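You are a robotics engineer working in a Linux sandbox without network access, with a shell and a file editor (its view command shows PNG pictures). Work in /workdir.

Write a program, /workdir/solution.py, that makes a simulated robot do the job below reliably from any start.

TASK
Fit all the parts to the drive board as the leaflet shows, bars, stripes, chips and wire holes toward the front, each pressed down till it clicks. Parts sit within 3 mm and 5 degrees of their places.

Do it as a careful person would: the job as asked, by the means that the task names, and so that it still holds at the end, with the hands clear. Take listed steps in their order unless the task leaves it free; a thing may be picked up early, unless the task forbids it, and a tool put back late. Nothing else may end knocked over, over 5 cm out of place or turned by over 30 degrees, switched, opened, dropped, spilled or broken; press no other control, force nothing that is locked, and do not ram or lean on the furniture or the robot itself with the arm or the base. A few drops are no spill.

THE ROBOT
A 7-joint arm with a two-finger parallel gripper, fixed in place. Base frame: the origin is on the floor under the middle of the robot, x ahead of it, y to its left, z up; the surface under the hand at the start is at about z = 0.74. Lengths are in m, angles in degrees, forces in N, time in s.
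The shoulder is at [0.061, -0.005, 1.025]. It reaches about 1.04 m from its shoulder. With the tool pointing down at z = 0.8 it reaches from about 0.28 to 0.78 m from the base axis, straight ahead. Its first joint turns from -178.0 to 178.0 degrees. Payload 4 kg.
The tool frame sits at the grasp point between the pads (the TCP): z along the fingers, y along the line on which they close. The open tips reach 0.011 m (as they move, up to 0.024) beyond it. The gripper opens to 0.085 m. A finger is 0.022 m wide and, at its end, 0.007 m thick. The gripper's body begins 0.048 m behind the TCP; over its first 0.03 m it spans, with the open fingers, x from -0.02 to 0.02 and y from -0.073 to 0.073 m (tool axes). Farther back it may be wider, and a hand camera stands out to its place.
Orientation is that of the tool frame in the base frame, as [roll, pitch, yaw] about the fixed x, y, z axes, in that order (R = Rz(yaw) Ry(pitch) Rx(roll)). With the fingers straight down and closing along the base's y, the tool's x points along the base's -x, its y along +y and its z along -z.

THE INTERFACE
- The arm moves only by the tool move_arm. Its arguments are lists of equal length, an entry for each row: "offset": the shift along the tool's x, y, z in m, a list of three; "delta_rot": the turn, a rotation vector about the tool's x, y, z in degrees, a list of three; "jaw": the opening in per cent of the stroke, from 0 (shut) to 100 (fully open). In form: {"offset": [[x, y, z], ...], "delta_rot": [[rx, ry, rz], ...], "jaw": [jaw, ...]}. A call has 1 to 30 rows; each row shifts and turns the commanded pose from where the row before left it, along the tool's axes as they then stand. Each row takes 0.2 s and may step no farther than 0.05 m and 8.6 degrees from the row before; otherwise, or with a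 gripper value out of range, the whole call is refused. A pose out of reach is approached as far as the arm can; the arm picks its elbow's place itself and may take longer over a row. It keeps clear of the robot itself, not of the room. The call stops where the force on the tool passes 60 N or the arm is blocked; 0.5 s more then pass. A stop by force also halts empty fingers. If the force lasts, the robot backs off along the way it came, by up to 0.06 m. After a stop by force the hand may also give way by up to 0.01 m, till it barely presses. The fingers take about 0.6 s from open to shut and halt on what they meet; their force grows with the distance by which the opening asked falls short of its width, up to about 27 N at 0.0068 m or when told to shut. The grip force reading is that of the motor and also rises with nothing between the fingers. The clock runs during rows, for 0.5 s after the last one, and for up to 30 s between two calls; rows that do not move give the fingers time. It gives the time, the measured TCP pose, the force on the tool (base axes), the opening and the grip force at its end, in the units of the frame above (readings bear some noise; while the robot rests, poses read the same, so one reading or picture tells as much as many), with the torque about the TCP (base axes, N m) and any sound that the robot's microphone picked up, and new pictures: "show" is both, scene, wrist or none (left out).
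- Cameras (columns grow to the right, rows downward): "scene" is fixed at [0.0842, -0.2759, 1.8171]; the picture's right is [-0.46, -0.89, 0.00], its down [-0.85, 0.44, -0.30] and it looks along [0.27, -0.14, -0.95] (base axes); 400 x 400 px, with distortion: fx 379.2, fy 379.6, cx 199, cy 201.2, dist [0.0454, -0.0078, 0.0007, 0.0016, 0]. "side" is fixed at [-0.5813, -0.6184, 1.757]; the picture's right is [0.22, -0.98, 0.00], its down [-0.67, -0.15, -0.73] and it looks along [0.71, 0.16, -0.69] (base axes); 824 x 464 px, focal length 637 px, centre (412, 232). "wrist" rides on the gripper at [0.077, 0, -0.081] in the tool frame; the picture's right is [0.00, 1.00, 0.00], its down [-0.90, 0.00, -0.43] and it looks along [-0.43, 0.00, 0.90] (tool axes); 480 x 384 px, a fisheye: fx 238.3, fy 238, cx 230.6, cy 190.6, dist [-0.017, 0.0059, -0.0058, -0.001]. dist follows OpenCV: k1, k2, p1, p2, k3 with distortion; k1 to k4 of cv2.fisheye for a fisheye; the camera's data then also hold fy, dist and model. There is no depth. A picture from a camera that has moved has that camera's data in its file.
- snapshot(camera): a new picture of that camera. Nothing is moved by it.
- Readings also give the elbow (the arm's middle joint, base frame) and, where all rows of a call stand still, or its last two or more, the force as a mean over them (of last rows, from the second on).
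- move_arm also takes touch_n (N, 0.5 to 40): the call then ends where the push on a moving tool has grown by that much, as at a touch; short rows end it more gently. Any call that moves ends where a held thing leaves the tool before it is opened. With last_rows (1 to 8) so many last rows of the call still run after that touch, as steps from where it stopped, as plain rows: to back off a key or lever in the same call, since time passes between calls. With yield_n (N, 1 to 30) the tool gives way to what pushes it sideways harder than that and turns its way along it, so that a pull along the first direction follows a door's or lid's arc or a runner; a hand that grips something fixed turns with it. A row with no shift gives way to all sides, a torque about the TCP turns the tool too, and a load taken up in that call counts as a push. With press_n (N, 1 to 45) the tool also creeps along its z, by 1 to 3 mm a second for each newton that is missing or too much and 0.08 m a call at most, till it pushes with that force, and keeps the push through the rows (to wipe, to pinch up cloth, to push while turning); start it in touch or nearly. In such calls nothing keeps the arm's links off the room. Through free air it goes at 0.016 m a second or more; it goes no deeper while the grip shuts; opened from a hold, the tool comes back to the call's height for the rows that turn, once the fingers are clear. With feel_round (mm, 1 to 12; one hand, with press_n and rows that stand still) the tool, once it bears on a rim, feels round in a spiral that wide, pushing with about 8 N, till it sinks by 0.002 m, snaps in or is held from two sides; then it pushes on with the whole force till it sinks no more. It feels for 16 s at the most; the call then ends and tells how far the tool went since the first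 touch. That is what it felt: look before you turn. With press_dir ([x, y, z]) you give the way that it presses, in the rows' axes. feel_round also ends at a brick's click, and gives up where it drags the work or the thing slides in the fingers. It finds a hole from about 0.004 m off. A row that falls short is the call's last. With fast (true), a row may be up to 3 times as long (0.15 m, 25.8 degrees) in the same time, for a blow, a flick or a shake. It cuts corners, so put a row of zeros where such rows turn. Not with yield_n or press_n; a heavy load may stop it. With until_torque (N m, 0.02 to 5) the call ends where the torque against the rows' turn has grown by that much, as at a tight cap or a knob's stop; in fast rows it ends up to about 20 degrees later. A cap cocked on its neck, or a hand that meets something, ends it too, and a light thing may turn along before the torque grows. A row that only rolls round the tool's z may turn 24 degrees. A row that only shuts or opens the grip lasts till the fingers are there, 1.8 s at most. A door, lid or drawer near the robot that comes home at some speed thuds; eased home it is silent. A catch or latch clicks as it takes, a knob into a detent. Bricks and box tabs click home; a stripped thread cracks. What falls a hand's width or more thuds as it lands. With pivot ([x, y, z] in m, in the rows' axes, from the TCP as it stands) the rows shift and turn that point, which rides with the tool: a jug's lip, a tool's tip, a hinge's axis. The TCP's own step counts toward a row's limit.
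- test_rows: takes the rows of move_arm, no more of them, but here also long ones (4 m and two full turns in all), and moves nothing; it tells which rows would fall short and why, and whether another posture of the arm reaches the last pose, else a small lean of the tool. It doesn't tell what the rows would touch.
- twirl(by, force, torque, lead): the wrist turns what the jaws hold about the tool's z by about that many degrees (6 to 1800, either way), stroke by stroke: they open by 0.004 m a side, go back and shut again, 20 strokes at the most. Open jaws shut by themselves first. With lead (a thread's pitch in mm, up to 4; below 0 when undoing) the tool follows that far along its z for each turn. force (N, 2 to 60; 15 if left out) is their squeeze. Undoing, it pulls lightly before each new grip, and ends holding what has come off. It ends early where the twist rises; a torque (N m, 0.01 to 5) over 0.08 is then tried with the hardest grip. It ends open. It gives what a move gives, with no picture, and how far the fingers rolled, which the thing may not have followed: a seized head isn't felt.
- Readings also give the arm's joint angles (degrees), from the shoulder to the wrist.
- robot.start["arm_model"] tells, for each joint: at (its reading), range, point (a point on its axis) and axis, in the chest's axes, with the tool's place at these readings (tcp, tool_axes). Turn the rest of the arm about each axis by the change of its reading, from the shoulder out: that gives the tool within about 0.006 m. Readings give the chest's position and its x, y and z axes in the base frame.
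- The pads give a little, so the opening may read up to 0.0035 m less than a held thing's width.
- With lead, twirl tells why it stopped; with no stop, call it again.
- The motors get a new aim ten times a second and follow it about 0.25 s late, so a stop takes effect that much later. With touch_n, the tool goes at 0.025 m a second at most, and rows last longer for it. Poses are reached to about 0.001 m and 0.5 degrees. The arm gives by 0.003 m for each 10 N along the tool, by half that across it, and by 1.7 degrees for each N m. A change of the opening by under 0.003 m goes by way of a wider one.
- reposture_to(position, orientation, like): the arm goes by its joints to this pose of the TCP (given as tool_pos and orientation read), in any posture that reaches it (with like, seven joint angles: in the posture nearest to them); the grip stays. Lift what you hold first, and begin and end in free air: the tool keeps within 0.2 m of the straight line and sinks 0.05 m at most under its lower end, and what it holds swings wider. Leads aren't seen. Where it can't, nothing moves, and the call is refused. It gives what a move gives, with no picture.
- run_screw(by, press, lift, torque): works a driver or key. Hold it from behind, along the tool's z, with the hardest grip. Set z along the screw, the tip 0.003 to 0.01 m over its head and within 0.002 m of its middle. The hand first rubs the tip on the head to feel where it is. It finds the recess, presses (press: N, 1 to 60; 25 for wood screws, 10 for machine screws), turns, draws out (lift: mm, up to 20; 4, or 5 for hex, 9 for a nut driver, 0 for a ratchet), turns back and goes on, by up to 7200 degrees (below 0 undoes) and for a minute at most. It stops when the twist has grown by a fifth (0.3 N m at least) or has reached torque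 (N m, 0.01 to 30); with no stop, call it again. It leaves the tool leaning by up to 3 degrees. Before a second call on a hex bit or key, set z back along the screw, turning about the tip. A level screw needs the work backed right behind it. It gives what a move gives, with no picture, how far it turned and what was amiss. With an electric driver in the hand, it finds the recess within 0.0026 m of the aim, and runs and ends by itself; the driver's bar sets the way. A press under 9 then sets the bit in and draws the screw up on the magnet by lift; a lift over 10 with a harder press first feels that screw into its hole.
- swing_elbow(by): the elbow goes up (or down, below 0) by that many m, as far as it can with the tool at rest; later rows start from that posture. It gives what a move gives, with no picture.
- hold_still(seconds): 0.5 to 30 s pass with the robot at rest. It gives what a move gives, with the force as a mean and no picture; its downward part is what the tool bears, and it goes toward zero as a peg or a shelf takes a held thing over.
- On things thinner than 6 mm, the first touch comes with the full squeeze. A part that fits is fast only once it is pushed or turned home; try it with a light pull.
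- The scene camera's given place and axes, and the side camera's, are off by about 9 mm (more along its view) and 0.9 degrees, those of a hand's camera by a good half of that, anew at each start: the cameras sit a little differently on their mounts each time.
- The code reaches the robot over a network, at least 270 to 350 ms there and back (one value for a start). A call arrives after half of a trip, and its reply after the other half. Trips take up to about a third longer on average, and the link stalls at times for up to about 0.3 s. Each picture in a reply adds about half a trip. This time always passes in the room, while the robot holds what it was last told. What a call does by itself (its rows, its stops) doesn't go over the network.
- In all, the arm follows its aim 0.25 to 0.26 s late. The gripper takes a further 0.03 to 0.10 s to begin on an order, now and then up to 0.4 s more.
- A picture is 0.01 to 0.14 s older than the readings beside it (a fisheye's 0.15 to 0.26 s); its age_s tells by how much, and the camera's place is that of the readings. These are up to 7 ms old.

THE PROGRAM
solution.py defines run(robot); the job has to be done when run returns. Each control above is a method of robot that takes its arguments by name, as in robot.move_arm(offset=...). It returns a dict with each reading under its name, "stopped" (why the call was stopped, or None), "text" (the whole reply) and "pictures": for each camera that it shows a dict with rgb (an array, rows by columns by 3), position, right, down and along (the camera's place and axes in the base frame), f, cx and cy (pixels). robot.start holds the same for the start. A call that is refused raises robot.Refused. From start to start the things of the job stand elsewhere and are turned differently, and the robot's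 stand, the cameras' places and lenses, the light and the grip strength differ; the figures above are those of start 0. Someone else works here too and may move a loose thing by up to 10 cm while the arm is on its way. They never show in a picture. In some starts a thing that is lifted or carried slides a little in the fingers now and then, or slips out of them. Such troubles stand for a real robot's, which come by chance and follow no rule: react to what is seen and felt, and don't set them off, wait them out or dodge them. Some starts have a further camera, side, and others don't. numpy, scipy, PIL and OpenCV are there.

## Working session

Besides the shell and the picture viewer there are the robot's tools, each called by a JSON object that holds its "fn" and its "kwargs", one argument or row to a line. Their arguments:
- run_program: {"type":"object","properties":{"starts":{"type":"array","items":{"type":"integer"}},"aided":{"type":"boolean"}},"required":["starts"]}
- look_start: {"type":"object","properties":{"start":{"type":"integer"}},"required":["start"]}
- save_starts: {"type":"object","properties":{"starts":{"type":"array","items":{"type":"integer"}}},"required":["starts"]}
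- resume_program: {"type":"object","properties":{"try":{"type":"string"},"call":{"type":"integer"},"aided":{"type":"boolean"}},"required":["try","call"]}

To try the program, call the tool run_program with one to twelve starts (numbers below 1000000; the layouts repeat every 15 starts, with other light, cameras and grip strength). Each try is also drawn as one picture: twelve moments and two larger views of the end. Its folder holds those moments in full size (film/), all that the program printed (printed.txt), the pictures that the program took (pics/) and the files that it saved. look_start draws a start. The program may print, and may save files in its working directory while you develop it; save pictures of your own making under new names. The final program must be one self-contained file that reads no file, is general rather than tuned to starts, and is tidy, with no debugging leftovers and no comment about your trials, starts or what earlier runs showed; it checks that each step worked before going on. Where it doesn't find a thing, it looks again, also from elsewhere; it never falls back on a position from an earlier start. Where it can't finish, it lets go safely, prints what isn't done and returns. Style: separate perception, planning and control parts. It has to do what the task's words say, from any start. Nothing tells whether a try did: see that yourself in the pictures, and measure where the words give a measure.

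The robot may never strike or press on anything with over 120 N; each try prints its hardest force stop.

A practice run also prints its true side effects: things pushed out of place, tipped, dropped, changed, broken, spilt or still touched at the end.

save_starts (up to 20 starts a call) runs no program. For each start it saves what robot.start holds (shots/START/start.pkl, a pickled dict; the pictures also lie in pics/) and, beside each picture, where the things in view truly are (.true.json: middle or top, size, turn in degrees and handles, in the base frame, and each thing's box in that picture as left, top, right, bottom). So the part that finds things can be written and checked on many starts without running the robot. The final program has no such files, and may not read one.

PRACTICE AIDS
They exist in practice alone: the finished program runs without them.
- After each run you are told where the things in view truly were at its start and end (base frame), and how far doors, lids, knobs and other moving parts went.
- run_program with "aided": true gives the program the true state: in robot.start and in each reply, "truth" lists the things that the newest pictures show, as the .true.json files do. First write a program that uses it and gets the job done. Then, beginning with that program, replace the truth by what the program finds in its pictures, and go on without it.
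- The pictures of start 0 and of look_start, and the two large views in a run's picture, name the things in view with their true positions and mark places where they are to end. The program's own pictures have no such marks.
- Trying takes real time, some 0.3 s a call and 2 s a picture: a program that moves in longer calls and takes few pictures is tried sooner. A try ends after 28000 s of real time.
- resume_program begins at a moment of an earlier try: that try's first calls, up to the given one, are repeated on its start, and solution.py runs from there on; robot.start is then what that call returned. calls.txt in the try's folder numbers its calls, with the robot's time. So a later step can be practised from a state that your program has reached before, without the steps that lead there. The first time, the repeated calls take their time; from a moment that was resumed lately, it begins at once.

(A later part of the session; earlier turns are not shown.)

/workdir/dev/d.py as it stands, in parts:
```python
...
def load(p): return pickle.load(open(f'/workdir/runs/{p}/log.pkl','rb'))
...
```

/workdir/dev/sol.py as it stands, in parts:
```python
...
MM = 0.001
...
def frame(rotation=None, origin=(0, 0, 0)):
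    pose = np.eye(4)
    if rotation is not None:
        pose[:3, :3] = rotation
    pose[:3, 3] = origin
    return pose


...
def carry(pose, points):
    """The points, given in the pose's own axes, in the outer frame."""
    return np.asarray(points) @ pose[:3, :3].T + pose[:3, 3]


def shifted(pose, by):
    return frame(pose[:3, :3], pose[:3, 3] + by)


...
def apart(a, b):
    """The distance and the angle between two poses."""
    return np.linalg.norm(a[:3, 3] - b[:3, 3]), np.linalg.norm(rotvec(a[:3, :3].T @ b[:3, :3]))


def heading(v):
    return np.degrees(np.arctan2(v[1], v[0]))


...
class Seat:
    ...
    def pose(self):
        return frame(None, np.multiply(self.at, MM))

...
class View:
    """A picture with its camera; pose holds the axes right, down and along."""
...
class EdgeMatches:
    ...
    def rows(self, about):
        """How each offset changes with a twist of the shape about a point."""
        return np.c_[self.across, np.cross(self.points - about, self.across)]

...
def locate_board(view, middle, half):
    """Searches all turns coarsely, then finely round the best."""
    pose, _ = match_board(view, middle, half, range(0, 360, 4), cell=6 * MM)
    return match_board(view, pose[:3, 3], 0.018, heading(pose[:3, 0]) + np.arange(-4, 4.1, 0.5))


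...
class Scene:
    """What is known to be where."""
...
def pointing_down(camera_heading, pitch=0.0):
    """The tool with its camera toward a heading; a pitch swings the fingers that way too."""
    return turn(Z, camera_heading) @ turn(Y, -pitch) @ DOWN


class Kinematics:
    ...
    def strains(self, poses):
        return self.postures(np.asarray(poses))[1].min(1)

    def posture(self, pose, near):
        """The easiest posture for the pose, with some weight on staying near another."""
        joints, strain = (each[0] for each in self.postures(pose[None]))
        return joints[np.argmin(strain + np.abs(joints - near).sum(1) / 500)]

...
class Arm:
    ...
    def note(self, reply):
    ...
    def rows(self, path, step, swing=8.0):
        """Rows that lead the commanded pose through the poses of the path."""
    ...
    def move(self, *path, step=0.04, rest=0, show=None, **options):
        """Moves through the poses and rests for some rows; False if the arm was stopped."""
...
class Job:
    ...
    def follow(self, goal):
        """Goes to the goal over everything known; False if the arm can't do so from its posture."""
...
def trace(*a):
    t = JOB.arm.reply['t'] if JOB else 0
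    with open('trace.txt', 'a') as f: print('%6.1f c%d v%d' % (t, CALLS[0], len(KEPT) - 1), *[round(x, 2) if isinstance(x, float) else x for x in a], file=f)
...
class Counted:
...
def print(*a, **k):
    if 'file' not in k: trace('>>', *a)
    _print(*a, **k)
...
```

```bash
cd /workdir; cut -c1-230 runs/012_start12/trace.txt; tail -30 runs/012_start7/printed.txt | cut -c1-250
```

```text
  32.7 c20 v4 board [557.   89.7 740. ] -89.76 [-0.7  1.7 -0.4] [0.4 0.5 0.1] 0.87
  56.9 c35 v7 miss [-2.3  1.7 -1.1] [  63.7   28.6   27.    95.5   -7.5   67.  -141.7]
  92.7 c61 v14 parts 19 of 19 sought ['film capacitor', 'film capacitor', 'red fuse', 'blue fuse']
  92.7 c61 v14 ===== 0 film capacitor cpu 58
 128.5 c65 v15 see film capacitor 1 at [449. -20.   7.] tilt 90 flat col 0.91 edge 0.60 top 349 front inf moved [-1.2  0.5 -0.1][-0.   0.   0.3]
 136.1 c69 v16 see film capacitor 2 at [449. -19.   7.] tilt 90 flat col 0.86 edge 0.67 top 606 front inf moved [ 0.3  0.  -0.1][ 0.  -0.  -0.6]
 136.1 c69 v16 plan film capacitor x w32 lean -0>0 gaps 6.0 6.0 cost 6.4 
 147.1 c74 v17 see film capacitor 3 at [449. -20.   7.] tilt 90 flat col 0.86 edge 0.71 top 629 front inf moved [-0.1 -0.  -0.1][-0.  0. -0.]
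 152.5 c77 v17 grasp None [-0.3 -0.   0.5] [-0.6 -0.6  0.9]
 154.2 c78 v17 closed 32.4 32.0 [ 0.1  0.1 -0. ] 43.5
 161.3 c83 v18 held (8656, np.float64(0.79), np.float64(0.86), '[-0.9  0.6  0.7][ 0.7  2.1 -0.5]') (8534, np.float64(0.8), np.float64(0.86), '[-1.9  0.4  1.9][ 0.6  1.8 -0.6]')
 166.3 c86 v18 put stopped in row 5: the force on the tool changed by as much as was asked; the commanded pose now lies on the row's line, as far along as the tool got [-0.4 -1.2 -0.2] [-0.4  0.5 -0.1]
 177.3 c94 v19 see film capacitor 1 at [ 501. -270.    7.] tilt 90 flat col 0.96 edge 0.76 top 362 front inf moved [-0.8 -1.1  0.1][-0.1  0.2 -0.1]
 184.1 c98 v20 see film capacitor 2 at [ 501. -270.    7.] tilt 91 col 0.79 edge 0.76 top 1385 front inf moved [ 0.1 -0.  -0.2][ 0.5 -1.1 -0.2]
 184.1 c98 v20 plan film capacitor x w32 lean 61>-30 gaps 6.0 6.0 cost 2.7 FINAL
 193.7 c103 v21 see film capacitor 3 at [ 501. -270.    7.] tilt 90 flat col 0.79 edge 0.76 top 1047 front inf moved [-0.1 -0.1  0.2][-0.5  1.1  0.2]
 199.0 c106 v21 grasp None [0.8 1.5 0.4] [-0.1  1.1  0. ]
 200.7 c107 v21 closed 31.9 32.0 [ 0. -0. -0.] 43.0
 210.1 c112 v22 held (-2659, np.float64(-0.26), np.float64(0.0), '[0. 0. 0.][0. 0. 0.]') (-2041, np.float64(-0.22), np.float64(0.0), '[-1.5  0.   3. ][0. 6. 0.]')
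 210.1 c112 v22 board seen [ 0.4 -0.1  0.4][ 0.  -0.2  0.1]
 213.6 c114 v22 down stopped in row 4: the force on the tool changed by as much as was asked; the commanded pose now lies on the row's line, as far along as the tool got [1.1 0.7 6.5] [-2.5  0.5  0.1] []
 216.6 c115 v22 pressed stopped in row 3: it sank and bears again, or is held from two sides; the commanded pose is now the measured one [1.  0.7 1. ] [-3.2  0.2  8.5] ['heard: snap'] ["joints allow a turn about the tool's z of: [
 217.8 c116 v22 relaxed [1.  0.7 1. ] [-0.5 -0.1  0.4]
 221.2 c118 v22 ===== 1 film capacitor cpu 61
 230.4 c123 v23 see film capacitor 1 at [-408. -102.    7.] tilt 90 flat col 0.79 edge 0.78 top 342 front inf moved [-0.   0.1 -0.1][-0.   0.   0.1]
 240.3 c127 v24 see film capacitor 2 at [-408. -103.    7.] tilt 90 flat col 0.82 edge 0.71 top 465 front inf moved [-0.1  0.1 -0.1][ 0.  -0.  -0.1]
 240.3 c127 v24 plan film capacitor x w32 lean 0>-0 gaps 6.0 6.0 cost 8.3 
 254.0 c133 v25 see film capacitor 3 at [-408. -103.    7.] tilt 90 flat col 0.79 edge 0.76 top 932 front inf moved [ 0.  0. -0.][-0.  0.  0.]
 259.4 c136 v25 grasp None [ 0.7  0.6 -1.1] [ 0.1  0.1 -0.6]
 261.0 c137 v25 closed 31.9 32.0 [-0.  -0.1  0. ] 44.0
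 276.3 c142 v25 miss [-3.5  0.1  2.1] [-45.2  42.8  24.3 101.1 -24.8  41.5 -54.6]
 279.0 c144 v26 held (8964, np.float64(0.8), np.float64(0.86), '[0.3 0.9 1.2][ 0.3  2.6 -0.2]') (8924, np.float64(0.82), np.float64(0.78), '[-0.6  0.7  2.4][-0.1 -3.  -0.4]')
 284.1 c147 v26 put stopped in row 6: the force on the tool changed by as much as was asked; the commanded pose now lies on the row's line, as far along as the tool got [ 3.3  0.2 -0.8] [ 0.6 -0.8  0.1]
 295.0 c155 v27 see film capacitor 1 at [ 499. -267.    7.] tilt 90 flat col 0.95 edge 0.74 top 432 front inf moved [-0.6 -1.3  0.8][0.  0.1 0. ]
 301.9 c159 v28 see film capacitor 2 at [ 499. -267.    7.] tilt 90 flat col 0.79 edge 0.68 top 1137 front inf moved [ 0.1 -0.1 -0.1][-0.   0.  -0.4]
 301.9 c159 v28 plan film capacitor x w32 lean -45>45 gaps 6.0 2.5 cost 5.2 FINAL
 310.5 c164 v29 see film capacitor 3 at [ 499. -267.    7.] tilt 90 flat col 0.76 edge 0.68 top 1243 front inf moved [ 0.  0. -0.][ 0.  -0.   0.2]
 316.2 c167 v29 grasp None [ 0.3 -0.5 -1.1] [-0.4 -0.3  0.2]
 317.8 c168 v29 closed 31.7 32.0 [ 0.1 -0.1 -0. ] 43.7
 327.6 c172 v29 miss [-2.8 -0.3  2.1] [-36.4  62.2 -65.1 139.7 -42.5 -69.1  58.7]
 330.2 c174 v30 held (4673, np.float64(0.68), np.float64(0.43), '[-0.7  0.9 -0.5][ 0.4 -3.3  0.2]') (5403, np.float64(0.69), np.float64(0.8), '[ 0.8 -0.2 -3.7][ 0.2  2.6 -0.5]')
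 330.2 c174 v30 board seen [-0.4  0.1  0.4][0.1 0.1 0. ]
 334.3 c176 v30 down stopped in row 5: the force on the tool changed by as much as was asked; the commanded pose now lies on the row's line, as far along as the tool got [0.3 0.1 5.4] [ 0.3  1.3 -4. ] ['heard: snap']
 351.7 c177 v30 pressed None [-2.4  0.8  3.2] [-0.9 -0.8  8.2] ['heard: snap'] ["joints allow a turn about the tool's z of: [280.0, -300.0]", 'the tool went since the first touch: [-0.0026, 0.0008, -0.0014]']
 357.5 c182 v30 relaxed [-2.1  0.4  3.5] [2.3 4.4 1. ]
 361.2 c184 v30 ===== 2 red fuse cpu 64
 367.7 c188 v30 miss [2.3 1.7 4. ] [ -49.8   56.3  -66.7  118.8 -114.3  -56.5  117.5]
 370.4 c190 v31 see red fuse 1 at [ 141. -115.    4.] tilt 90 flat col 0.65 edge 0.68 top 1016 front inf moved [-0.7  0.6 -0.2][-0.   0.  -0.5]
 377.8 c193 v31 miss [4.  1.  4.2] [ -38.2   38.8  -37.2  123.4 -131.8  -23.3  -14. ]
 380.5 c195 v32 see red fuse 2 at [ 141. -115.    5.] tilt 88 col 0.67 edge 0.70 top 2351 front inf moved [0.3 0.1 0.5][-0.  -2.4 -0. ]
 380.5 c195 v32 plan red fuse x w28 lean -5>-8 gaps 6.0 6.0 cost 7.8 
 391.1 c199 v32 miss [3.1 0.9 4.6] [ -48.3   62.1  -73.9  107.4 -118.8  -71.7  130.3]
 393.8 c201 v33 see red fuse 3 at [ 141. -115.    4.] tilt 90 flat col 0.59 edge 0.67 top 3978 front inf moved [-0.1 -0.  -0.4][0.  2.4 0.1]
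 399.6 c204 v33 grasp stopped in row 5: the force on the tool changed by as much as was asked; the commanded pose now lies on the row's line, as far along as the tool got [-3.  -1.  -2.2] [-0.4 -0.1  0.3]
 401.2 c205 v33 >> Setback: a finger touched something on the way to the red fuse.
 407.4 c210 v34 see red fuse 1 at [ 141. -115.    4.] tilt 86 col 0.46 edge 0.87 top 530 front inf moved [ 0.3 -0.1 -0.6][ 1.3 -4.4 -0.3]
 415.8 c214 v35 see red fuse 2 at [ 141. -115.    4.] tilt 86 col 0.60 edge 0.76 top 2496 front inf moved [0.2 0.1 0.4][-0.7  0.3  0.2]
 415.8 c214 v35 plan red fuse x w28 lean 3>8 gaps 6.0 6.0 cost 8.0 
 423.6 c219 v36 see red fuse 3 at [ 141. -115.    4.] tilt 86 col 0.66 edge 0.77 top 4149 front inf moved [-0.   0.1 -0. ][-0.3  0.   0.1]
 429.1 c222 v36 grasp None [-1.1  0.1 -0.5] [ 0.3  0.  -0.2]
 430.8 c223 v36 closed 28.9 28.0 [0.2 0.1 0.3] 43.9
 432.3 c227 v36 reposture [ -31.4   42.8  -35.3  111.8 -143.2  -41.   -27. ] would fall short: row 14, 15, 16 (row 14: joint 7 at its end (1 is at the shoulder); short by 0.028 m and 14.0 degrees; another posture of the arm reache
 438.0 c231 v36 >> Setback: the arm finds no way to its goal.
 449.0 c237 v36 put stopped in row 4: the force on the tool changed by as much as was asked; the commanded pose now lies on the row's line, as far along as the tool got [-0.6 -0.1  1. ] [-0.1 -0.8  0.6]
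 459.7 c245 v37 see red fuse 1 at [ 500. -277.    4.] tilt 90 flat col 0.69 edge 0.62 top 2920 front inf moved [ 0.3 -0.3 -0.8][-0.   0.   0.2]
 467.2 c249 v38 see red fuse 2 at [ 500. -277.    4.] tilt 90 flat col 0.61 edge 0.63 top 4816 front inf moved [-0.  -0.1 -0.1][ 0.  -0.   0.1]
 467.2 c249 v38 plan red fuse x w28 lean 60>-30 gaps 6.0 6.0 cost 4.0 FINAL
 477.3 c254 v39 see red fuse 3 at [ 500. -278.    4.] tilt 90 flat col 0.62 edge 0.72 top 5973 front inf moved [-0.2 -0.   0.1][-0.   0.  -0.2]
 482.7 c257 v39 grasp None [ 0.5  0.5 -0.2] [-0.6  0.9 -0.5]
 484.3 c258 v39 closed 28.8 28.0 [0.2 0.1 0. ] 43.9
 494.7 c263 v40 held (-3424, np.float64(-0.45), np.float64(0.65), '[-1.1  0.9 -0.6][-0.1 -1.6  0. ]') (-2022, np.float64(-0.39), np.float64(0.0), '[-9.  -0.   1.5][  0. -36.  -0.]')
 494.7 c263 v40 board seen [ 0.8 -0.1  0.8][ 0.  -0.2 -0. ]
 498.8 c265 v40 down stopped in row 7: the force on the tool changed by as much as was asked; the commanded pose now lies on the row's line, as far along as the tool got [-0.2  0.4  7.6] [ 1.1  0.7 -1. ] []
 502.6 c266 v40 pressed stopped in row 3: it sank and bears again, or is held from two sides; the commanded pose is now the measured one [ 1.6  0.7 -1.3] [0.7 1.3 8.5] ['heard: snap'] ["joints allow a turn about the tool's z of: [
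 503.8 c267 v40 relaxed [ 1.6  0.7 -1.3] [-0.1  0.   0.3]
 507.1 c269 v40 ===== 3 blue fuse cpu 69
 515.5 c274 v41 see blue fuse 1 at [-286. -178.    4.] tilt 90 flat col 0.78 edge 0.68 top 2954 front inf moved [-0.3  0.2 -0.2][-0.   0.   0.2]
 522.3 c278 v42 see blue fuse 2 at [-286. -178.    4.] tilt 90 flat col 0.70 edge 0.73 top 5194 front inf moved [ 0.1  0.  -0.1][ 0. -0.  0.]
 522.3 c278 v42 plan blue fuse x w28 lean 45>-45 gaps 6.0 2.5 cost 6.6 FINAL
 525.4 c282 v42 reposture [  26.8   73.1  -69.    73.5 -117.9  -95.3  165.8] would fall short: row 6, 7, 8, 9, 10, 11, 12, 13, 14, 15, 16, 17 (row 6: joint 6, 7 at its end (1 is at the shoulder); short by 0.007 m and 6.0 degrees; 
 550.2 c290 v43 see blue fuse 3 at [-286. -178.    4.] tilt 90 flat col 0.75 edge 0.76 top 7215 front inf moved [-0.2  0.1  0. ][-0.  0. -0.]
 555.5 c293 v43 grasp None [ 0.7 -0.   0.4] [-0.7  0.4 -0.2]
 557.2 c294 v43 closed 28.8 28.0 [0.1 0.1 0. ] 43.5
 567.6 c299 v44 held (-3584, np.float64(-0.45), np.float64(0.0), '[0. 0. 0.][0. 0. 0.]') (-3354, np.float64(-0.42), np.float64(0.0), '[-1.5 -0.  -0. ][0. 6. 0.]')
 567.6 c299 v44 board seen [0.8 0.2 0.3][ 0.1 -0.2 -0.1]
 571.8 c301 v44 down stopped in row 7: the force on the tool changed by as much as was asked; the commanded pose now lies on the row's line, as far along as the tool got [-0.1  0.4  7.8] [ 1.5  0.8 -0.3] []
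 574.9 c302 v44 pressed stopped in row 3: it sank and bears again, or is held from two sides; the commanded pose is now the measured one [ 0.5  0.4 -1.3] [0.  1.5 7.3] ['heard: snap'] ["joints allow a turn about the tool's z of: [
 576.1 c303 v44 relaxed [ 0.5  0.4 -1.3] [-0.1  0.5  0.3]
 579.4 c305 v44 ===== 4 orange fuse cpu 71
 587.6 c310 v45 see orange fuse 1 at [  35. -161.    4.] tilt 90 flat col 0.71 edge 0.71 top 2900 front inf moved [-0.2  0.4 -0.2][-0.   0.  -0.5]
 595.3 c314 v46 see orange fuse 2 at [  35. -161.    4.] tilt 90 flat col 0.71 edge 0.71 top 5519 front inf moved [-0.   0.1  0.1][ 0.  -0.  -0.2]
 595.3 c314 v46 plan orange fuse x w28 lean -7>-8 gaps 6.0 6.0 cost 9.3 
 605.5 c319 v47 see orange fuse 3 at [  35. -161.    4.] tilt 90 flat col 0.72 edge 0.73 top 7573 front inf moved [ 0.1  0.1 -0. ][-0.  0. -0.]
 610.8 c322 v47 grasp None [0.5 0.3 0.4] [-0.4  0.4  0.7]
 612.5 c323 v47 closed 28.7 28.0 [ 0.1 -0.   0.1] 43.5
 620.8 c327 v47 miss [ 1.3 -1.6 -1.9] [-41.7  41.5  21.7 101.1 -10.   40.4  93.1]
 623.5 c329 v48 held (3942, np.float64(0.41), np.float64(0.77), '[-0.3  0.6 -0.1][-0.3 -2.3 -0.4]') (3980, np.float64(0.42), np.float64(0.8), '[-1.1  0.5  1.1][-0.2 -3.4 -0.1]')
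 628.9 c332 v48 put stopped in row 6: the force on the tool changed by as much as was asked; the commanded pose now lies on the row's line, as far along as the tool got [0.4 0.2 0.5] [0.2 0.1 0.9]
 639.5 c340 v49 see orange fuse 1 at [ 497. -267.    3.] tilt 86 col 0.77 edge 0.83 top 2565 front inf moved [-0.1  0.3 -1.2][-0.7  4.4 -1. ]
 646.5 c344 v50 see orange fuse 2 at [ 497. -266.    4.] tilt 90 flat col 0.69 edge 0.76 top 5181 front inf moved [0.5 0.2 0.8][ 0.8 -4.4  0.5]
 646.5 c344 v50 plan orange fuse x w28 lean 52>-38 gaps 6.0 2.5 cost 5.3 FINAL
 655.9 c349 v51 see orange fuse 3 at [ 497. -266.    4.] tilt 90 flat col 0.72 edge 0.80 top 6657 front inf moved [0. 0. 0.][-0.   0.   0.1]
 661.4 c352 v51 grasp None [0.4 0.3 0.2] [-0.3  0.  -0.2]
 663.5 c353 v51 closed 28.8 28.0 [0.  0.1 0.1] 43.8
 672.8 c358 v52 held (-4394, np.float64(-0.55), np.float64(0.0), '[0. 0. 0.][0. 0. 0.]') (-2643, np.float64(-0.49), np.float64(0.0), '[-9. -0.  3.][  0. -42.   0.]')
 672.8 c358 v52 board seen [-0.3  0.6  0.2][ 0.2 -0.  -0.3]
 676.8 c360 v52 down stopped in row 7: the force on the tool changed by as much as was asked; the commanded pose now lies on the row's line, as far along as the tool got [ 1.5 -0.1  7.4] [ 0.4  0.3 -2.1] []
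 689.5 c361 v52 pressed stopped in row 3: it sank and bears again, or is held from two sides; the commanded pose is now the measured one [ 2.2 -1.1  0.1] [ 0.3 -0.3  7.9] ['heard: snap'] ["joints allow a turn about the tool's z of
 690.8 c362 v52 relaxed [ 2.3 -1.1  0. ] [-0.4  0.3  0.3]
```

```bash
cd /workdir; sed -n 195,205p runs/012_start12/replies.txt | cut -c1-700; cat dev/mk.sh dev/build.sh dev/ed.py
```

```text
195 move_arm {'offset': 1, 'delta_rot': 1, 'jaw': 1, 'show': 'wrist'} t: 380.5 | tool_pos: [0.4465, -0.0491, 0.7861] | orientation: [179.4, 9.0, -158.5] | force: [-0.2, 0.2, -0.3] | mean force: [0.25, -0.27, -0.05] | wrist_torque: [-0.03, -0.02, 0.05] | grip_width: 0.0845 | gripper_force: 0.1 | joint angles: [-38.2, 38.8, -37.2, 123.4, -131.7, -23.3, -14.0] | elbow: [0.2625, -0.1678, 1.3555] | joints allow a turn about the tool's z of: [200.0, -210.0] | chest position: [-0.0, -0.0, 1.0247] | chest axes: [[1.0, 0.0, 0.0], [0.0, 1.0, 0.0], [0.0, 0.0, 1.0]]
196 move_arm {'offset': 3, 'delta_rot': 3, 'jaw': 3} t: 383.7 | tool_pos: [0.4465, -0.0491, 0.7861] | orientation: [179.4, 9.0, -158.5] | force: [0.1, -0.1, 0.2] | mean force: [-0.08, -0.01, -0.15] | wrist_torque: [0.02, -0.02, -0.03] | grip_width: 0.0403 | gripper_force: 0.0 | joint angles: [-38.2, 38.8, -37.2, 123.4, -131.7, -23.3, -14.0] | elbow: [0.2625, -0.1678, 1.3555] | joints allow a turn about the tool's z of: [200.0, -210.0] | chest position: [-0.0, -0.0, 1.0247] | chest axes: [[1.0, 0.0, 0.0], [0.0, 1.0, 0.0], [0.0, 0.0, 1.0]]
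197 test_rows {'offset': 13, 'delta_rot': 13, 'jaw': 13} every row is in reach
198 move_arm {'offset': 24, 'delta_rot': 24, 'jaw': 24} t: 389.8 | tool_pos: [0.4508, -0.0522, 0.8071] | orientation: [-179.7, 6.1, -0.9] | force: [-0.5, 0.0, 0.9] | wrist_torque: [-0.01, 0.02, 0.0] | grip_width: 0.0403 | gripper_force: 0.0 | joint angles: [-48.3, 62.2, -73.9, 107.4, -118.8, -71.8, 130.4] | elbow: [0.2995, -0.2828, 1.2262] | joints allow a turn about the tool's z of: [350.0, -50.0] | chest position: [-0.0, -0.0, 1.0247] | chest axes: [[1.0, 0.0, 0.0], [0.0, 1.0, 0.0], [0.0, 0.0, 1.0]]
199 move_arm {'offset': 2, 'delta_rot': 2, 'jaw': 2} t: 391.1 | tool_pos: [0.4508, -0.0524, 0.8072] | orientation: [-179.8, 6.0, -1.0] | force: [-0.4, -0.7, 0.0] | mean force: [0.27, -0.13, 0.07] | wrist_torque: [0.02, 0.01, 0.03] | grip_width: 0.0403 | gripper_force: 0.1 | joint angles: [-48.3, 62.1, -73.9, 107.4, -118.8, -71.7, 130.3] | elbow: [0.2966, -0.2808, 1.2271] | joints allow a turn about the tool's z of: [350.0, -50.0] | chest position: [-0.0, -0.0, 1.0247] | chest axes: [[1.0, 0.0, 0.0], [0.0, 1.0, 0.0], [0.0, 0.0, 1.0]]
200 move_arm {'offset': 4, 'delta_rot': 4, 'jaw': 4} t: 392.7 | tool_pos: [0.4508, -0.0524, 0.8072] | orientation: [-179.8, 6.1, -1.0] | force: [-0.3, 0.6, -0.2] | mean force: [0.09, 0.03, -0.01] | wrist_torque: [-0.02, 0.0, -0.02] | grip_width: 0.0403 | gripper_force: 0.1 | joint angles: [-48.3, 62.1, -73.9, 107.4, -118.8, -71.7, 130.3] | elbow: [0.2966, -0.2808, 1.2271] | joints allow a turn about the tool's z of: [350.0, -50.0] | chest position: [-0.0, -0.0, 1.0247] | chest axes: [[1.0, 0.0, 0.0], [0.0, 1.0, 0.0], [0.0, 0.0, 1.0]]
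201 move_arm {'offset': 1, 'delta_rot': 1, 'jaw': 1, 'show': 'wrist'} t: 393.8 | tool_pos: [0.4508, -0.0524, 0.8072] | orientation: [-179.8, 6.0, -1.0] | force: [0.7, -0.2, -0.1] | mean force: [-0.1, 0.47, -0.08] | wrist_torque: [0.01, 0.0, 0.02] | grip_width: 0.0403 | gripper_force: 0.0 | joint angles: [-48.3, 62.1, -73.9, 107.4, -118.8, -71.7, 130.3] | elbow: [0.2966, -0.2808, 1.2271] | joints allow a turn about the tool's z of: [350.0, -50.0] | chest position: [-0.0, -0.0, 1.0247] | chest axes: [[1.0, 0.0, 0.0], [0.0, 1.0, 0.0], [0.0, 0.0, 1.0]]
202 move_arm {'offset': 2, 'delta_rot': 2, 'jaw': 2} t: 395.5 | tool_pos: [0.4517, -0.0519, 0.7962] | orientation: [-179.7, 8.5, -1.0] | force: [-0.1, 0.2, 0.8] | wrist_torque: [-0.01, -0.01, 0.04] | grip_width: 0.0403 | gripper_force: 0.0 | joint angles: [-46.8, 63.9, -72.5, 105.2, -119.5, -73.1, 131.5] | elbow: [0.312, -0.2801, 1.216] | joints allow a turn about the tool's z of: [350.0, -50.0] | chest position: [-0.0, -0.0, 1.0247] | chest axes: [[1.0, 0.0, 0.0], [0.0, 1.0, 0.0], [0.0, 0.0, 1.0]]
203 move_arm {'offset': 6, 'delta_rot': 6, 'jaw': 6, 'touch_n': 3} t: 397.5 | tool_pos: [0.4472, -0.0524, 0.77] | orientation: [-179.7, 8.4, -1.0] | force: [-0.1, -0.9, -0.5] | wrist_torque: [0.01, -0.02, 0.0] | grip_width: 0.0403 | gripper_force: 0.0 | joint angles: [-46.5, 66.4, -70.6, 106.8, -116.1, -71.0, 129.5] | elbow: [0.3152, -0.2848, 1.1957] | joints allow a turn about the tool's z of: [350.0, -50.0] | chest position: [-0.0, -0.0, 1.0247] | chest axes: [[1.0, 0.0, 0.0], [0.0, 1.0, 0.0], [0.0, 0.0, 1.0]]
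204 move_arm {'offset': 5, 'delta_rot': 5, 'jaw': 5, 'touch_n': 3} t: 399.6 | tool_pos: [0.4477, -0.0525, 0.7641] | orientation: [-179.7, 8.4, -1.0] | force: [-0.4, -0.1, 0.3] | wrist_torque: [0.03, 0.01, 0.02] | grip_width: 0.0403 | gripper_force: 0.1 | joint angles: [-46.3, 66.9, -70.0, 107.0, -115.5, -70.4, 129.2] | elbow: [0.319, -0.2861, 1.1949] | joints allow a turn about the tool's z of: [350.0, -50.0] | chest position: [-0.0, -0.0, 1.0247] | chest axes: [[1.0, 0.0, 0.0], [0.0, 1.0, 0.0], [0.0, 0.0, 1.0]] | stopped in row 5: the force on the tool changed by as much as was asked; the commanded pose now lies on the row's line, as far along as the tool got
205 move_arm {'offset': 4, 'delta_rot': 4, 'jaw': 4} t: 401.2 | tool_pos: [0.4513, -0.0535, 0.7935] | orientation: [-179.7, 8.4, -1.0] | force: [0.5, -0.2, -0.5] | wrist_torque: [-0.01, -0.02, -0.02] | grip_width: 0.0403 | gripper_force: 0.0 | joint angles: [-47.0, 64.2, -72.4, 105.4, -119.0, -72.9, 131.3] | elbow: [0.3079, -0.2839, 1.2114] | joints allow a turn about the tool's z of: [350.0, -50.0] | chest position: [-0.0, -0.0, 1.0247] | chest axes: [[1.0, 0.0, 0.0], [0.0, 1.0, 0.0], [0.0, 0.0, 1.0]]
#!/bin/sh
cd /workdir; sh dev/build.sh; cat dev/sol.py "$@" > solution.py
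#!/bin/sh
cd /workdir; cat dev/src/*.py dev/devlib.py > dev/sol.py.$$; mv dev/sol.py.$$ dev/sol.py
def sub(f,a,b):
    f='/workdir/dev/src/'+f; s=open(f).read(); assert s.count(a)>=1,(f,a); open(f,'w').write(s.replace(a,b))
def cut(f,a,b,new):
    "replace from the start of a up to (not including) b"
    f='/workdir/dev/src/'+f; s=open(f).read(); i=s.index(a); j=s.index(b,i+1) if b else len(s); open(f,'w').write(s[:i]+new+s[j:])
```

```bash
cd /workdir; cat > dev/x5.py <<'EOF'

def run(robot):
    global JOB
    JOB = job = Job(Counted(robot)); arm = job.arm
    board, _ = locate_board(View(robot.start["pictures"]["scene"]), (0.45, 0), 0.6)
    job.scene = Scene(board)
    rnd = np.random.default_rng(int(board[0, 3] * 1e4)); rows = []
    def miss(): return (arm.pose[:3, 3] - arm.aim[:3, 3]) / MM
    for n in range(24):
        while True:
            p = carry(board, (rnd.uniform(-.4, .4), rnd.uniform(-.25, .05), 0.15))
            goal = frame(pointing_down(heading(p) + rnd.uniform(-180, 180), rnd.uniform(-30, 40)), p)
            if job.kinematics.strains([goal])[0] < 2: break
        try:
            if not job.follow(goal): continue
        except Setback: continue
        r = dict(j0=arm.joints.copy(), ideal=job.kinematics.posture(goal, arm.joints), m=[miss()], e0=arm.reply['elbow'])
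        if n % 3 == 2:
            t = arm.reply['t']
            try: arm.note(job.robot.swing_elbow(by=0.3))
            except robot.Refused as e: trace('refused', str(e))
            r['swing'] = (arm.reply['t'] - t, arm.joints.copy(), miss(), arm.reply['elbow'])
        mode = n % 2
        for d, step, k in ((0.01, 0.005, {}), (0.025, 0.005, dict(touch_n=5)), (0.037, 0.005, dict(touch_n=5)), (0.045, 0.002, dict(touch_n=5))):
            g = goal @ frame(None, d * Z)
            c = -miss() * MM if (mode and d > 0.02) else np.zeros(3)
            arm.move(shifted(g, c), step=step, **k)
            r['m'].append(miss()); r.setdefault('err', []).append((arm.pose[:3, 3] - g[:3, 3]) / MM); r.setdefault('j', []).append(arm.joints.copy())
            r.setdefault('rot', []).append(apart(arm.pose, g)[1])
        r['mode'] = mode; rows.append(r)
        arm.move(goal)
    pickle.dump(rows, open('rows.pkl', 'wb'))
EOF
sh dev/mk.sh dev/x5.py
```

```text
(no output)
```

{"fn": "run_program", "kwargs": {
  "starts": [12,7,1]
}}

```text
start 12: the program ran to its end; ended at 369 s after 204 calls; force stops 0; side effects: none; picture: runs/013_start12/film.png
truly, at the start (base frame, m): film capacitor middle [0.54, -0.359, 0.747], turned -3.0 degrees; film capacitor middle [0.454, 0.498, 0.747], turned 72.0 degrees; red fuse middle [0.443, -0.051, 0.744], turned 90.0 degrees; blue fuse middle [0.379, 0.376, 0.744], turned 82.0 degrees; orange fuse middle [0.397, 0.055, 0.744], turned -63.0 degrees; three-way connector middle [0.683, -0.005, 0.747], turned -82.0 degrees; two-way connector middle [0.689, 0.054, 0.752], turned -131.0 degrees; four-way connector middle [0.385, 0.289, 0.752], turned 143.0 degrees; cube relay middle [0.505, 0.499, 0.756], turned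 95.0 degrees; cube relay middle [0.657, -0.348, 0.751], turned 125.0 degrees; cube relay middle [0.582, 0.512, 0.756], turned -116.0 degrees; red card middle [0.605, -0.144, 0.774], turned -90.0 degrees; purple card middle [0.573, 0.38, 0.774], turned -90.0 degrees; ring inductor middle [0.406, 0.121, 0.759], turned 125.0 degrees; power module middle [0.558, 0.273, 0.753], turned 180.0 degrees; round capacitor middle [0.694, 0.516, 0.764], turned -22.0 degrees
truly, at the end (base frame, m): film capacitor middle [0.54, -0.359, 0.747], turned -3.0 degrees; film capacitor middle [0.454, 0.498, 0.747], turned 72.0 degrees; red fuse middle [0.443, -0.051, 0.744], turned 90.0 degrees; blue fuse middle [0.379, 0.376, 0.744], turned 82.0 degrees; orange fuse middle [0.397, 0.055, 0.744], turned -63.0 degrees; three-way connector middle [0.683, -0.005, 0.747], turned -82.0 degrees; two-way connector middle [0.689, 0.054, 0.752], turned -131.0 degrees; four-way connector middle [0.385, 0.289, 0.752], turned 143.0 degrees; cube relay middle [0.505, 0.499, 0.756], turned 95.0 degrees; cube relay middle [0.657, -0.348, 0.751], turned 125.0 degrees; cube relay middle [0.582, 0.512, 0.756], turned -116.0 degrees; red card middle [0.605, -0.144, 0.774], turned -90.0 degrees; purple card middle [0.573, 0.38, 0.774], turned -90.0 degrees; ring inductor middle [0.406, 0.121, 0.759], turned 125.0 degrees; power module middle [0.558, 0.273, 0.753], turned 180.0 degrees; round capacitor middle [0.694, 0.516, 0.764], turned -22.0 degrees

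start 7: the program ran to its end; ended at 369 s after 208 calls; force stops 0; side effects: none; picture: runs/013_start7/film.png
truly, at the start (base frame, m): film capacitor middle [0.556, -0.28, 0.747], turned 75.0 degrees; film capacitor middle [0.692, 0.269, 0.747], turned -110.0 degrees; red fuse middle [0.659, 0.027, 0.747], turned 90.0 degrees; blue fuse middle [0.361, 0.53, 0.744], turned 139.0 degrees; orange fuse middle [0.325, -0.141, 0.744], turned -133.0 degrees; three-way connector middle [0.395, 0.071, 0.752], turned -40.0 degrees; two-way connector middle [0.44, 0.181, 0.752], turned 89.0 degrees; four-way connector middle [0.592, 0.587, 0.752], turned 62.0 degrees; cube relay middle [0.444, 0.325, 0.751], turned 138.0 degrees; cube relay middle [0.443, -0.123, 0.756], turned -134.0 degrees; cube relay middle [0.735, 0.389, 0.756], turned 85.0 degrees; red card middle [0.599, -0.084, 0.774], turned -88.0 degrees; purple card middle [0.573, 0.43, 0.774], turned -90.0 degrees; ring inductor middle [0.523, 0.58, 0.759], turned -58.0 degrees; power module middle [0.444, 0.39, 0.753], turned -12.0 degrees; round capacitor middle [0.652, 0.551, 0.764], turned 51.0 degrees
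truly, at the end (base frame, m): film capacitor middle [0.556, -0.28, 0.747], turned 75.0 degrees; film capacitor middle [0.692, 0.269, 0.747], turned -110.0 degrees; red fuse middle [0.659, 0.027, 0.747], turned 90.0 degrees; blue fuse middle [0.361, 0.53, 0.744], turned 139.0 degrees; orange fuse middle [0.325, -0.141, 0.744], turned -133.0 degrees; three-way connector middle [0.395, 0.071, 0.752], turned -40.0 degrees; two-way connector middle [0.44, 0.181, 0.752], turned 89.0 degrees; four-way connector middle [0.592, 0.587, 0.752], turned 62.0 degrees; cube relay middle [0.444, 0.325, 0.751], turned 138.0 degrees; cube relay middle [0.443, -0.123, 0.756], turned -134.0 degrees; cube relay middle [0.735, 0.389, 0.756], turned 85.0 degrees; red card middle [0.599, -0.084, 0.774], turned -88.0 degrees; purple card middle [0.573, 0.43, 0.774], turned -90.0 degrees; ring inductor middle [0.523, 0.58, 0.759], turned -58.0 degrees; power module middle [0.444, 0.39, 0.753], turned -12.0 degrees; round capacitor middle [0.652, 0.551, 0.764], turned 51.0 degrees

start 1: the program ran to its end; ended at 352 s after 202 calls; force stops 0; side effects: none; picture: runs/013_start1/film.png
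truly, at the start (base frame, m): film capacitor middle [0.181, -0.505, 0.747], turned -85.0 degrees; film capacitor middle [0.486, -0.162, 0.747], turned -25.0 degrees; red fuse middle [0.354, -0.237, 0.744], turned 164.0 degrees; blue fuse middle [0.633, 0.021, 0.744], turned 97.0 degrees; orange fuse middle [0.222, -0.406, 0.744], turned 19.0 degrees; three-way connector middle [0.288, -0.262, 0.752], turned -136.0 degrees; two-way connector middle [0.379, -0.753, 0.752], turned 162.0 degrees; four-way connector middle [0.604, -0.289, 0.756], turned 56.0 degrees; cube relay middle [0.563, -0.253, 0.756], turned 8.0 degrees; cube relay middle [0.542, -0.481, 0.756], turned 53.0 degrees; cube relay middle [0.648, -0.369, 0.756], turned -179.0 degrees; red card middle [0.316, -0.599, 0.774], turned -134.0 degrees; purple card middle [0.674, -0.207, 0.774], turned -135.0 degrees; ring inductor middle [0.85, -0.218, 0.759], turned -45.0 degrees; power module middle [0.471, -0.199, 0.753], turned 138.0 degrees; round capacitor middle [0.724, -0.317, 0.764], turned 122.0 degrees
truly, at the end (base frame, m): film capacitor middle [0.181, -0.505, 0.747], turned -85.0 degrees; film capacitor middle [0.486, -0.162, 0.747], turned -25.0 degrees; red fuse middle [0.354, -0.237, 0.744], turned 164.0 degrees; blue fuse middle [0.633, 0.021, 0.744], turned 97.0 degrees; orange fuse middle [0.222, -0.406, 0.744], turned 19.0 degrees; three-way connector middle [0.288, -0.262, 0.752], turned -136.0 degrees; two-way connector middle [0.379, -0.753, 0.752], turned 162.0 degrees; four-way connector middle [0.604, -0.289, 0.756], turned 56.0 degrees; cube relay middle [0.563, -0.253, 0.756], turned 8.0 degrees; cube relay middle [0.542, -0.481, 0.756], turned 53.0 degrees; cube relay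 middle [0.648, -0.369, 0.756], turned -179.0 degrees; red card middle [0.316, -0.599, 0.774], turned -134.0 degrees; purple card middle [0.674, -0.207, 0.774], turned -135.0 degrees; ring inductor middle [0.85, -0.218, 0.759], turned -45.0 degrees; power module middle [0.471, -0.199, 0.753], turned 138.0 degrees; round capacitor middle [0.724, -0.317, 0.764], turned 122.0 degrees
```

```bash
cd /workdir; cat > dev/a1.py <<'EOF'
import pickle,numpy as np
np.set_printoptions(suppress=True,precision=1,linewidth=200)
R=[r for s in (12,7,1) for r in pickle.load(open(f'/workdir/runs/013_start{s}/rows.pkl','rb'))]
for mode in (0,1):
    E=np.array([[r['m'][0]]+r['err'] for r in R if r['mode']==mode])
    n=np.linalg.norm(E,axis=-1)
    print('mode',mode,len(E),'rms',np.sqrt((n**2).mean(0)),'max',n.max(0), 'p80',np.percentile(n,80,axis=0))
    if mode==0:
        for k in range(4): print(' corr',k,k+1,round(float((E[:,k]*E[:,k+1]).sum()/np.sqrt((E[:,k]**2).sum()*(E[:,k+1]**2).sum())),2))
for r in R[:24]:
    print(r['mode'],r['j0'].round(0),'ideal',r['ideal'][[0,2,4]].round(0),np.linalg.norm([r['m'][0]]+r['err'],axis=1),np.array(r['rot']), ('swing',round(r['swing'][0],1),r['swing'][1][[0,2,4]].round(0),r['swing'][2]) if 'swing' in r else '')
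EOF
python3 dev/a1.py; grep -c refused runs/013_start12/trace.txt; grep swing_elbow runs/013_start12/replies.txt | head -3 | cut -c1-900
```

```text
mode 0 36 rms [2.8 2.2 2.2 2.1 2.2] max [6.4 5.  5.8 5.6 5.2] p80 [3.2 2.6 2.3 2.2 2.8]
 corr 0 1 0.87
 corr 1 2 0.86
 corr 2 3 0.87
 corr 3 4 0.83
mode 1 36 rms [2.8 2.3 1.2 1.2 1.3] max [5.5 4.6 2.7 2.  3.2] p80 [3.4 3.1 1.5 1.4 1.7]
0 [-21.  37.  -7.  89.  11.  73.  14.] ideal [-16.   0.   7.] [0.9 0.8 0.5 0.4 1. ] [0.1 0.  0.  0.1] 
1 [ -20.   23.   41.  116.  -26.   46. -116.] ideal [-32.  25. -18.] [0.4 0.3 0.7 0.4 1.1] [0.2 0.3 0.2 0.3] 
0 [ 31.  39. -36.  95.  19.  33.  17.] ideal [ 43. -17.  -4.] [1.4 1.2 1.7 1.1 1.7] [0.3 0.3 0.2 0.3] ('swing', 2.1, array([ 41., -19.,  -3.]), array([1.6, 0.3, 0.2]))
1 [  9.  31.   4. 101.  10.  68.  26.] ideal [ 7.  0. 12.] [0.9 2.  0.8 0.8 0.5] [0.2 0.2 0.2 0.2] 
0 [ 18.  32.  11.  98. -14.  70. -16.] ideal [12.  0. -9.] [1.7 0.4 0.8 1.1 1.2] [0.3 0.3 0.3 0.3] 
1 [-34.  38.  -6.  83.  -8.  58.  87.] ideal [-30.   0. -13.] [3.  2.6 0.7 1.5 1.9] [0.1 0.1 0.1 0.1] ('swing', 1.1, array([-34.,  -6.,  -8.]), array([-3. ,  0.1,  0.7]))
0 [ -6.  37. -42. 111. -18.  42. 105.] ideal [  9. -19. -36.] [1.8 0.8 0.6 1.2 1. ] [0.3 0.2 0.2 0.3] 
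1 [-21.  48.  12.  62.  -8.  74.  32.] ideal [-20.  13.  -8.] [3.6 3.1 1.4 0.6 0.9] [0.2 0.2 0.2 0.2] 
0 [  -2.   62.   63.   67.  -35.  104. -143.] ideal [-12.  37. -19.] [1.9 1.2 2.2 1.4 1.9] [0.2 0.2 0.2 0.2] ('swing', 2.5, array([-18.,  22., -10.]), array([-1.6, -0.8, -0.6]))
1 [-59.  22. -30. 116.  15.  39.   4.] ideal [-56. -26.  11.] [1.6 1.9 0.3 1.  1.4] [0.5 0.6 0.6 0.6] 
0 [ 54.  26. -11. 114.  51.  33. -93.] ideal [62.  0. 45.] [0.5 1.5 1.  1.8 1.7] [0.5 0.5 0.5 0.5] 
1 [-32.  39. -76. 120.  51.  55. 122.] ideal [-21. -52.  29.] [1.3 1.2 0.7 0.8 0.4] [0. 0. 0. 0.] ('swing', 2.5, array([ -9., -34.,  20.]), array([-0.2,  0.6, -1.1]))
0 [ 99.  41.  41. 101.  16.  42. -96.] ideal [84. 16. 37.] [0.7 1.2 1.8 1.3 1.8] [0.2 0.2 0.2 0.2] 
1 [-20.  27.   2. 107.  28.  44.  83.] ideal [-21.   0.  29.] [0.9 1.2 1.1 1.5 1. ] [0.3 0.3 0.4 0.3] 
0 [-12.  34.  23.  92. -14.  49.  -5.] ideal [-16.  17. -10.] [1.6 1.5 0.9 1.1 0.9] [0.4 0.4 0.4 0.4] ('swing', 1.6, array([-20.,  10.,  -5.]), array([-1.5, -0.6,  0. ]))
1 [  75.   17.   38.  135.   29.   42. -126.] ideal [70. 31. 30.] [3.4 2.5 1.5 1.2 0.7] [0.2 0.2 0.2 0.2] 
0 [-26.  42. -38.  96.  -1.  68. 126.] ideal [-13. -16. -14.] [0.5 1.  1.3 0.8 0.9] [0.3 0.3 0.3 0.3] 
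1 [55. 56. -7. 48. 10. 94. 14.] ideal [58.  0.  5.] [2.9 1.3 1.5 1.4 0.7] [0.2 0.2 0.2 0.2] ('swing', 1.2, array([55., -7., 10.]), array([ 0.5, -2.1,  2. ]))
0 [ 38.  27.  42. 118.   9.  26. -64.] ideal [25. 23. 29.] [3.5 1.6 1.1 1.2 0.7] [0.4 0.4 0.4 0.3] 
1 [-17.  22. -26. 120.  -8.  25.  48.] ideal [-17. -26. -10.] [1.2 0.9 1.5 0.9 1.2] [0.2 0.2 0.3 0.3] 
0 [ 55.  24.  43. 124.  15.  24. -71.] ideal [43. 25. 32.] [1.3 0.6 0.6 0.8 1.2] [0.  0.1 0.1 0.1] ('swing', 1.5, array([50., 34., 24.]), array([ 0.4, -0. ,  1.2]))
1 [-33.  32.  17.  95. -14.  64. -13.] ideal [-33.  17. -14.] [3.2 2.2 0.9 1.2 2. ] [0.2 0.2 0.2 0.2] 
0 [-35.  38. -52. 112.  10.  67. 132.] ideal [-27. -38.   1.] [1.2 1.2 2.  1.  1.5] [0.1 0.2 0.1 0.1] 
1 [ 46.  42.   8.  80. -31.  56. -90.] ideal [ 42.   0. -25.] [0.5 1.  0.9 0.7 0.6] [0.1 0.1 0.1 0.1] ('swing', 1.1, array([ 46.,   8., -31.]), array([-0. ,  0.1, -0.5]))
21 swing_elbow {'by': 0.3} t: 45.2 | tool_pos: [0.3477, 0.5019, 0.8902] | orientation: [-179.8, -22.7, 87.5] | force: [-0.7, 0.2, -0.2] | wrist_torque: [-0.01, -0.02, 0.0] | grip_width: 0.0852 | gripper_force: 0.2 | joint angles: [41.3, 35.3, -18.6, 95.2, -2.8, 31.7, 34.9] | elbow: [0.2447, 0.1569, 1.3673] | out of reach, approached as far as the arm can: row 1 | chest position: [-0.0, -0.0, 1.0247] | chest axes: [[1.0, 0.0, 0.0], [0.0, 1.0, 0.0], [0.0, 0.0, 1.0]]
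46 swing_elbow {'by': 0.3} t: 85.3 | tool_pos: [0.5503, -0.2199, 0.8907] | orientation: [179.8, -10.9, 53.6] | force: [1.2, 0.3, 0.4] | wrist_torque: [-0.02, 0.0, -0.01] | grip_width: 0.0852 | gripper_force: 0.1 | joint angles: [-34.0, 38.1, -5.9, 83.2, -8.4, 57.7, 87.4] | elbow: [0.2718, -0.1495, 1.3556] | out of reach, approached as far as the arm can: row 1 | chest position: [-0.0, -0.0, 1.0247] | chest axes: [[1.0, 0.0, 0.0], [0.0, 1.0, 0.0], [0.0, 0.0, 1.0]]
71 swing_elbow {'by': 0.3} t: 133.3 | tool_pos: [0.4483, -0.227, 0.8894] | orientation: [-179.9, -30.5, 157.5] | force: [0.6, 0.4, 0.1] | wrist_torque: [0.03, 0.01, -0.02] | grip_width: 0.0852 | gripper_force: 0.0 | joint angles: [-18.0, 51.1, 22.0, 66.5, -9.6, 94.9, -163.9] | elbow: [0.3705, -0.1069, 1.2868] | out of reach, approached as far as the arm can: row 1 | chest position: [-0.0, -0.0, 1.0247] | chest axes: [[1.0, 0.0, 0.0], [0.0, 1.0, 0.0], [0.0, 0.0, 1.0]]grep: runs/013_start12/trace.txt: No such file or directory
```

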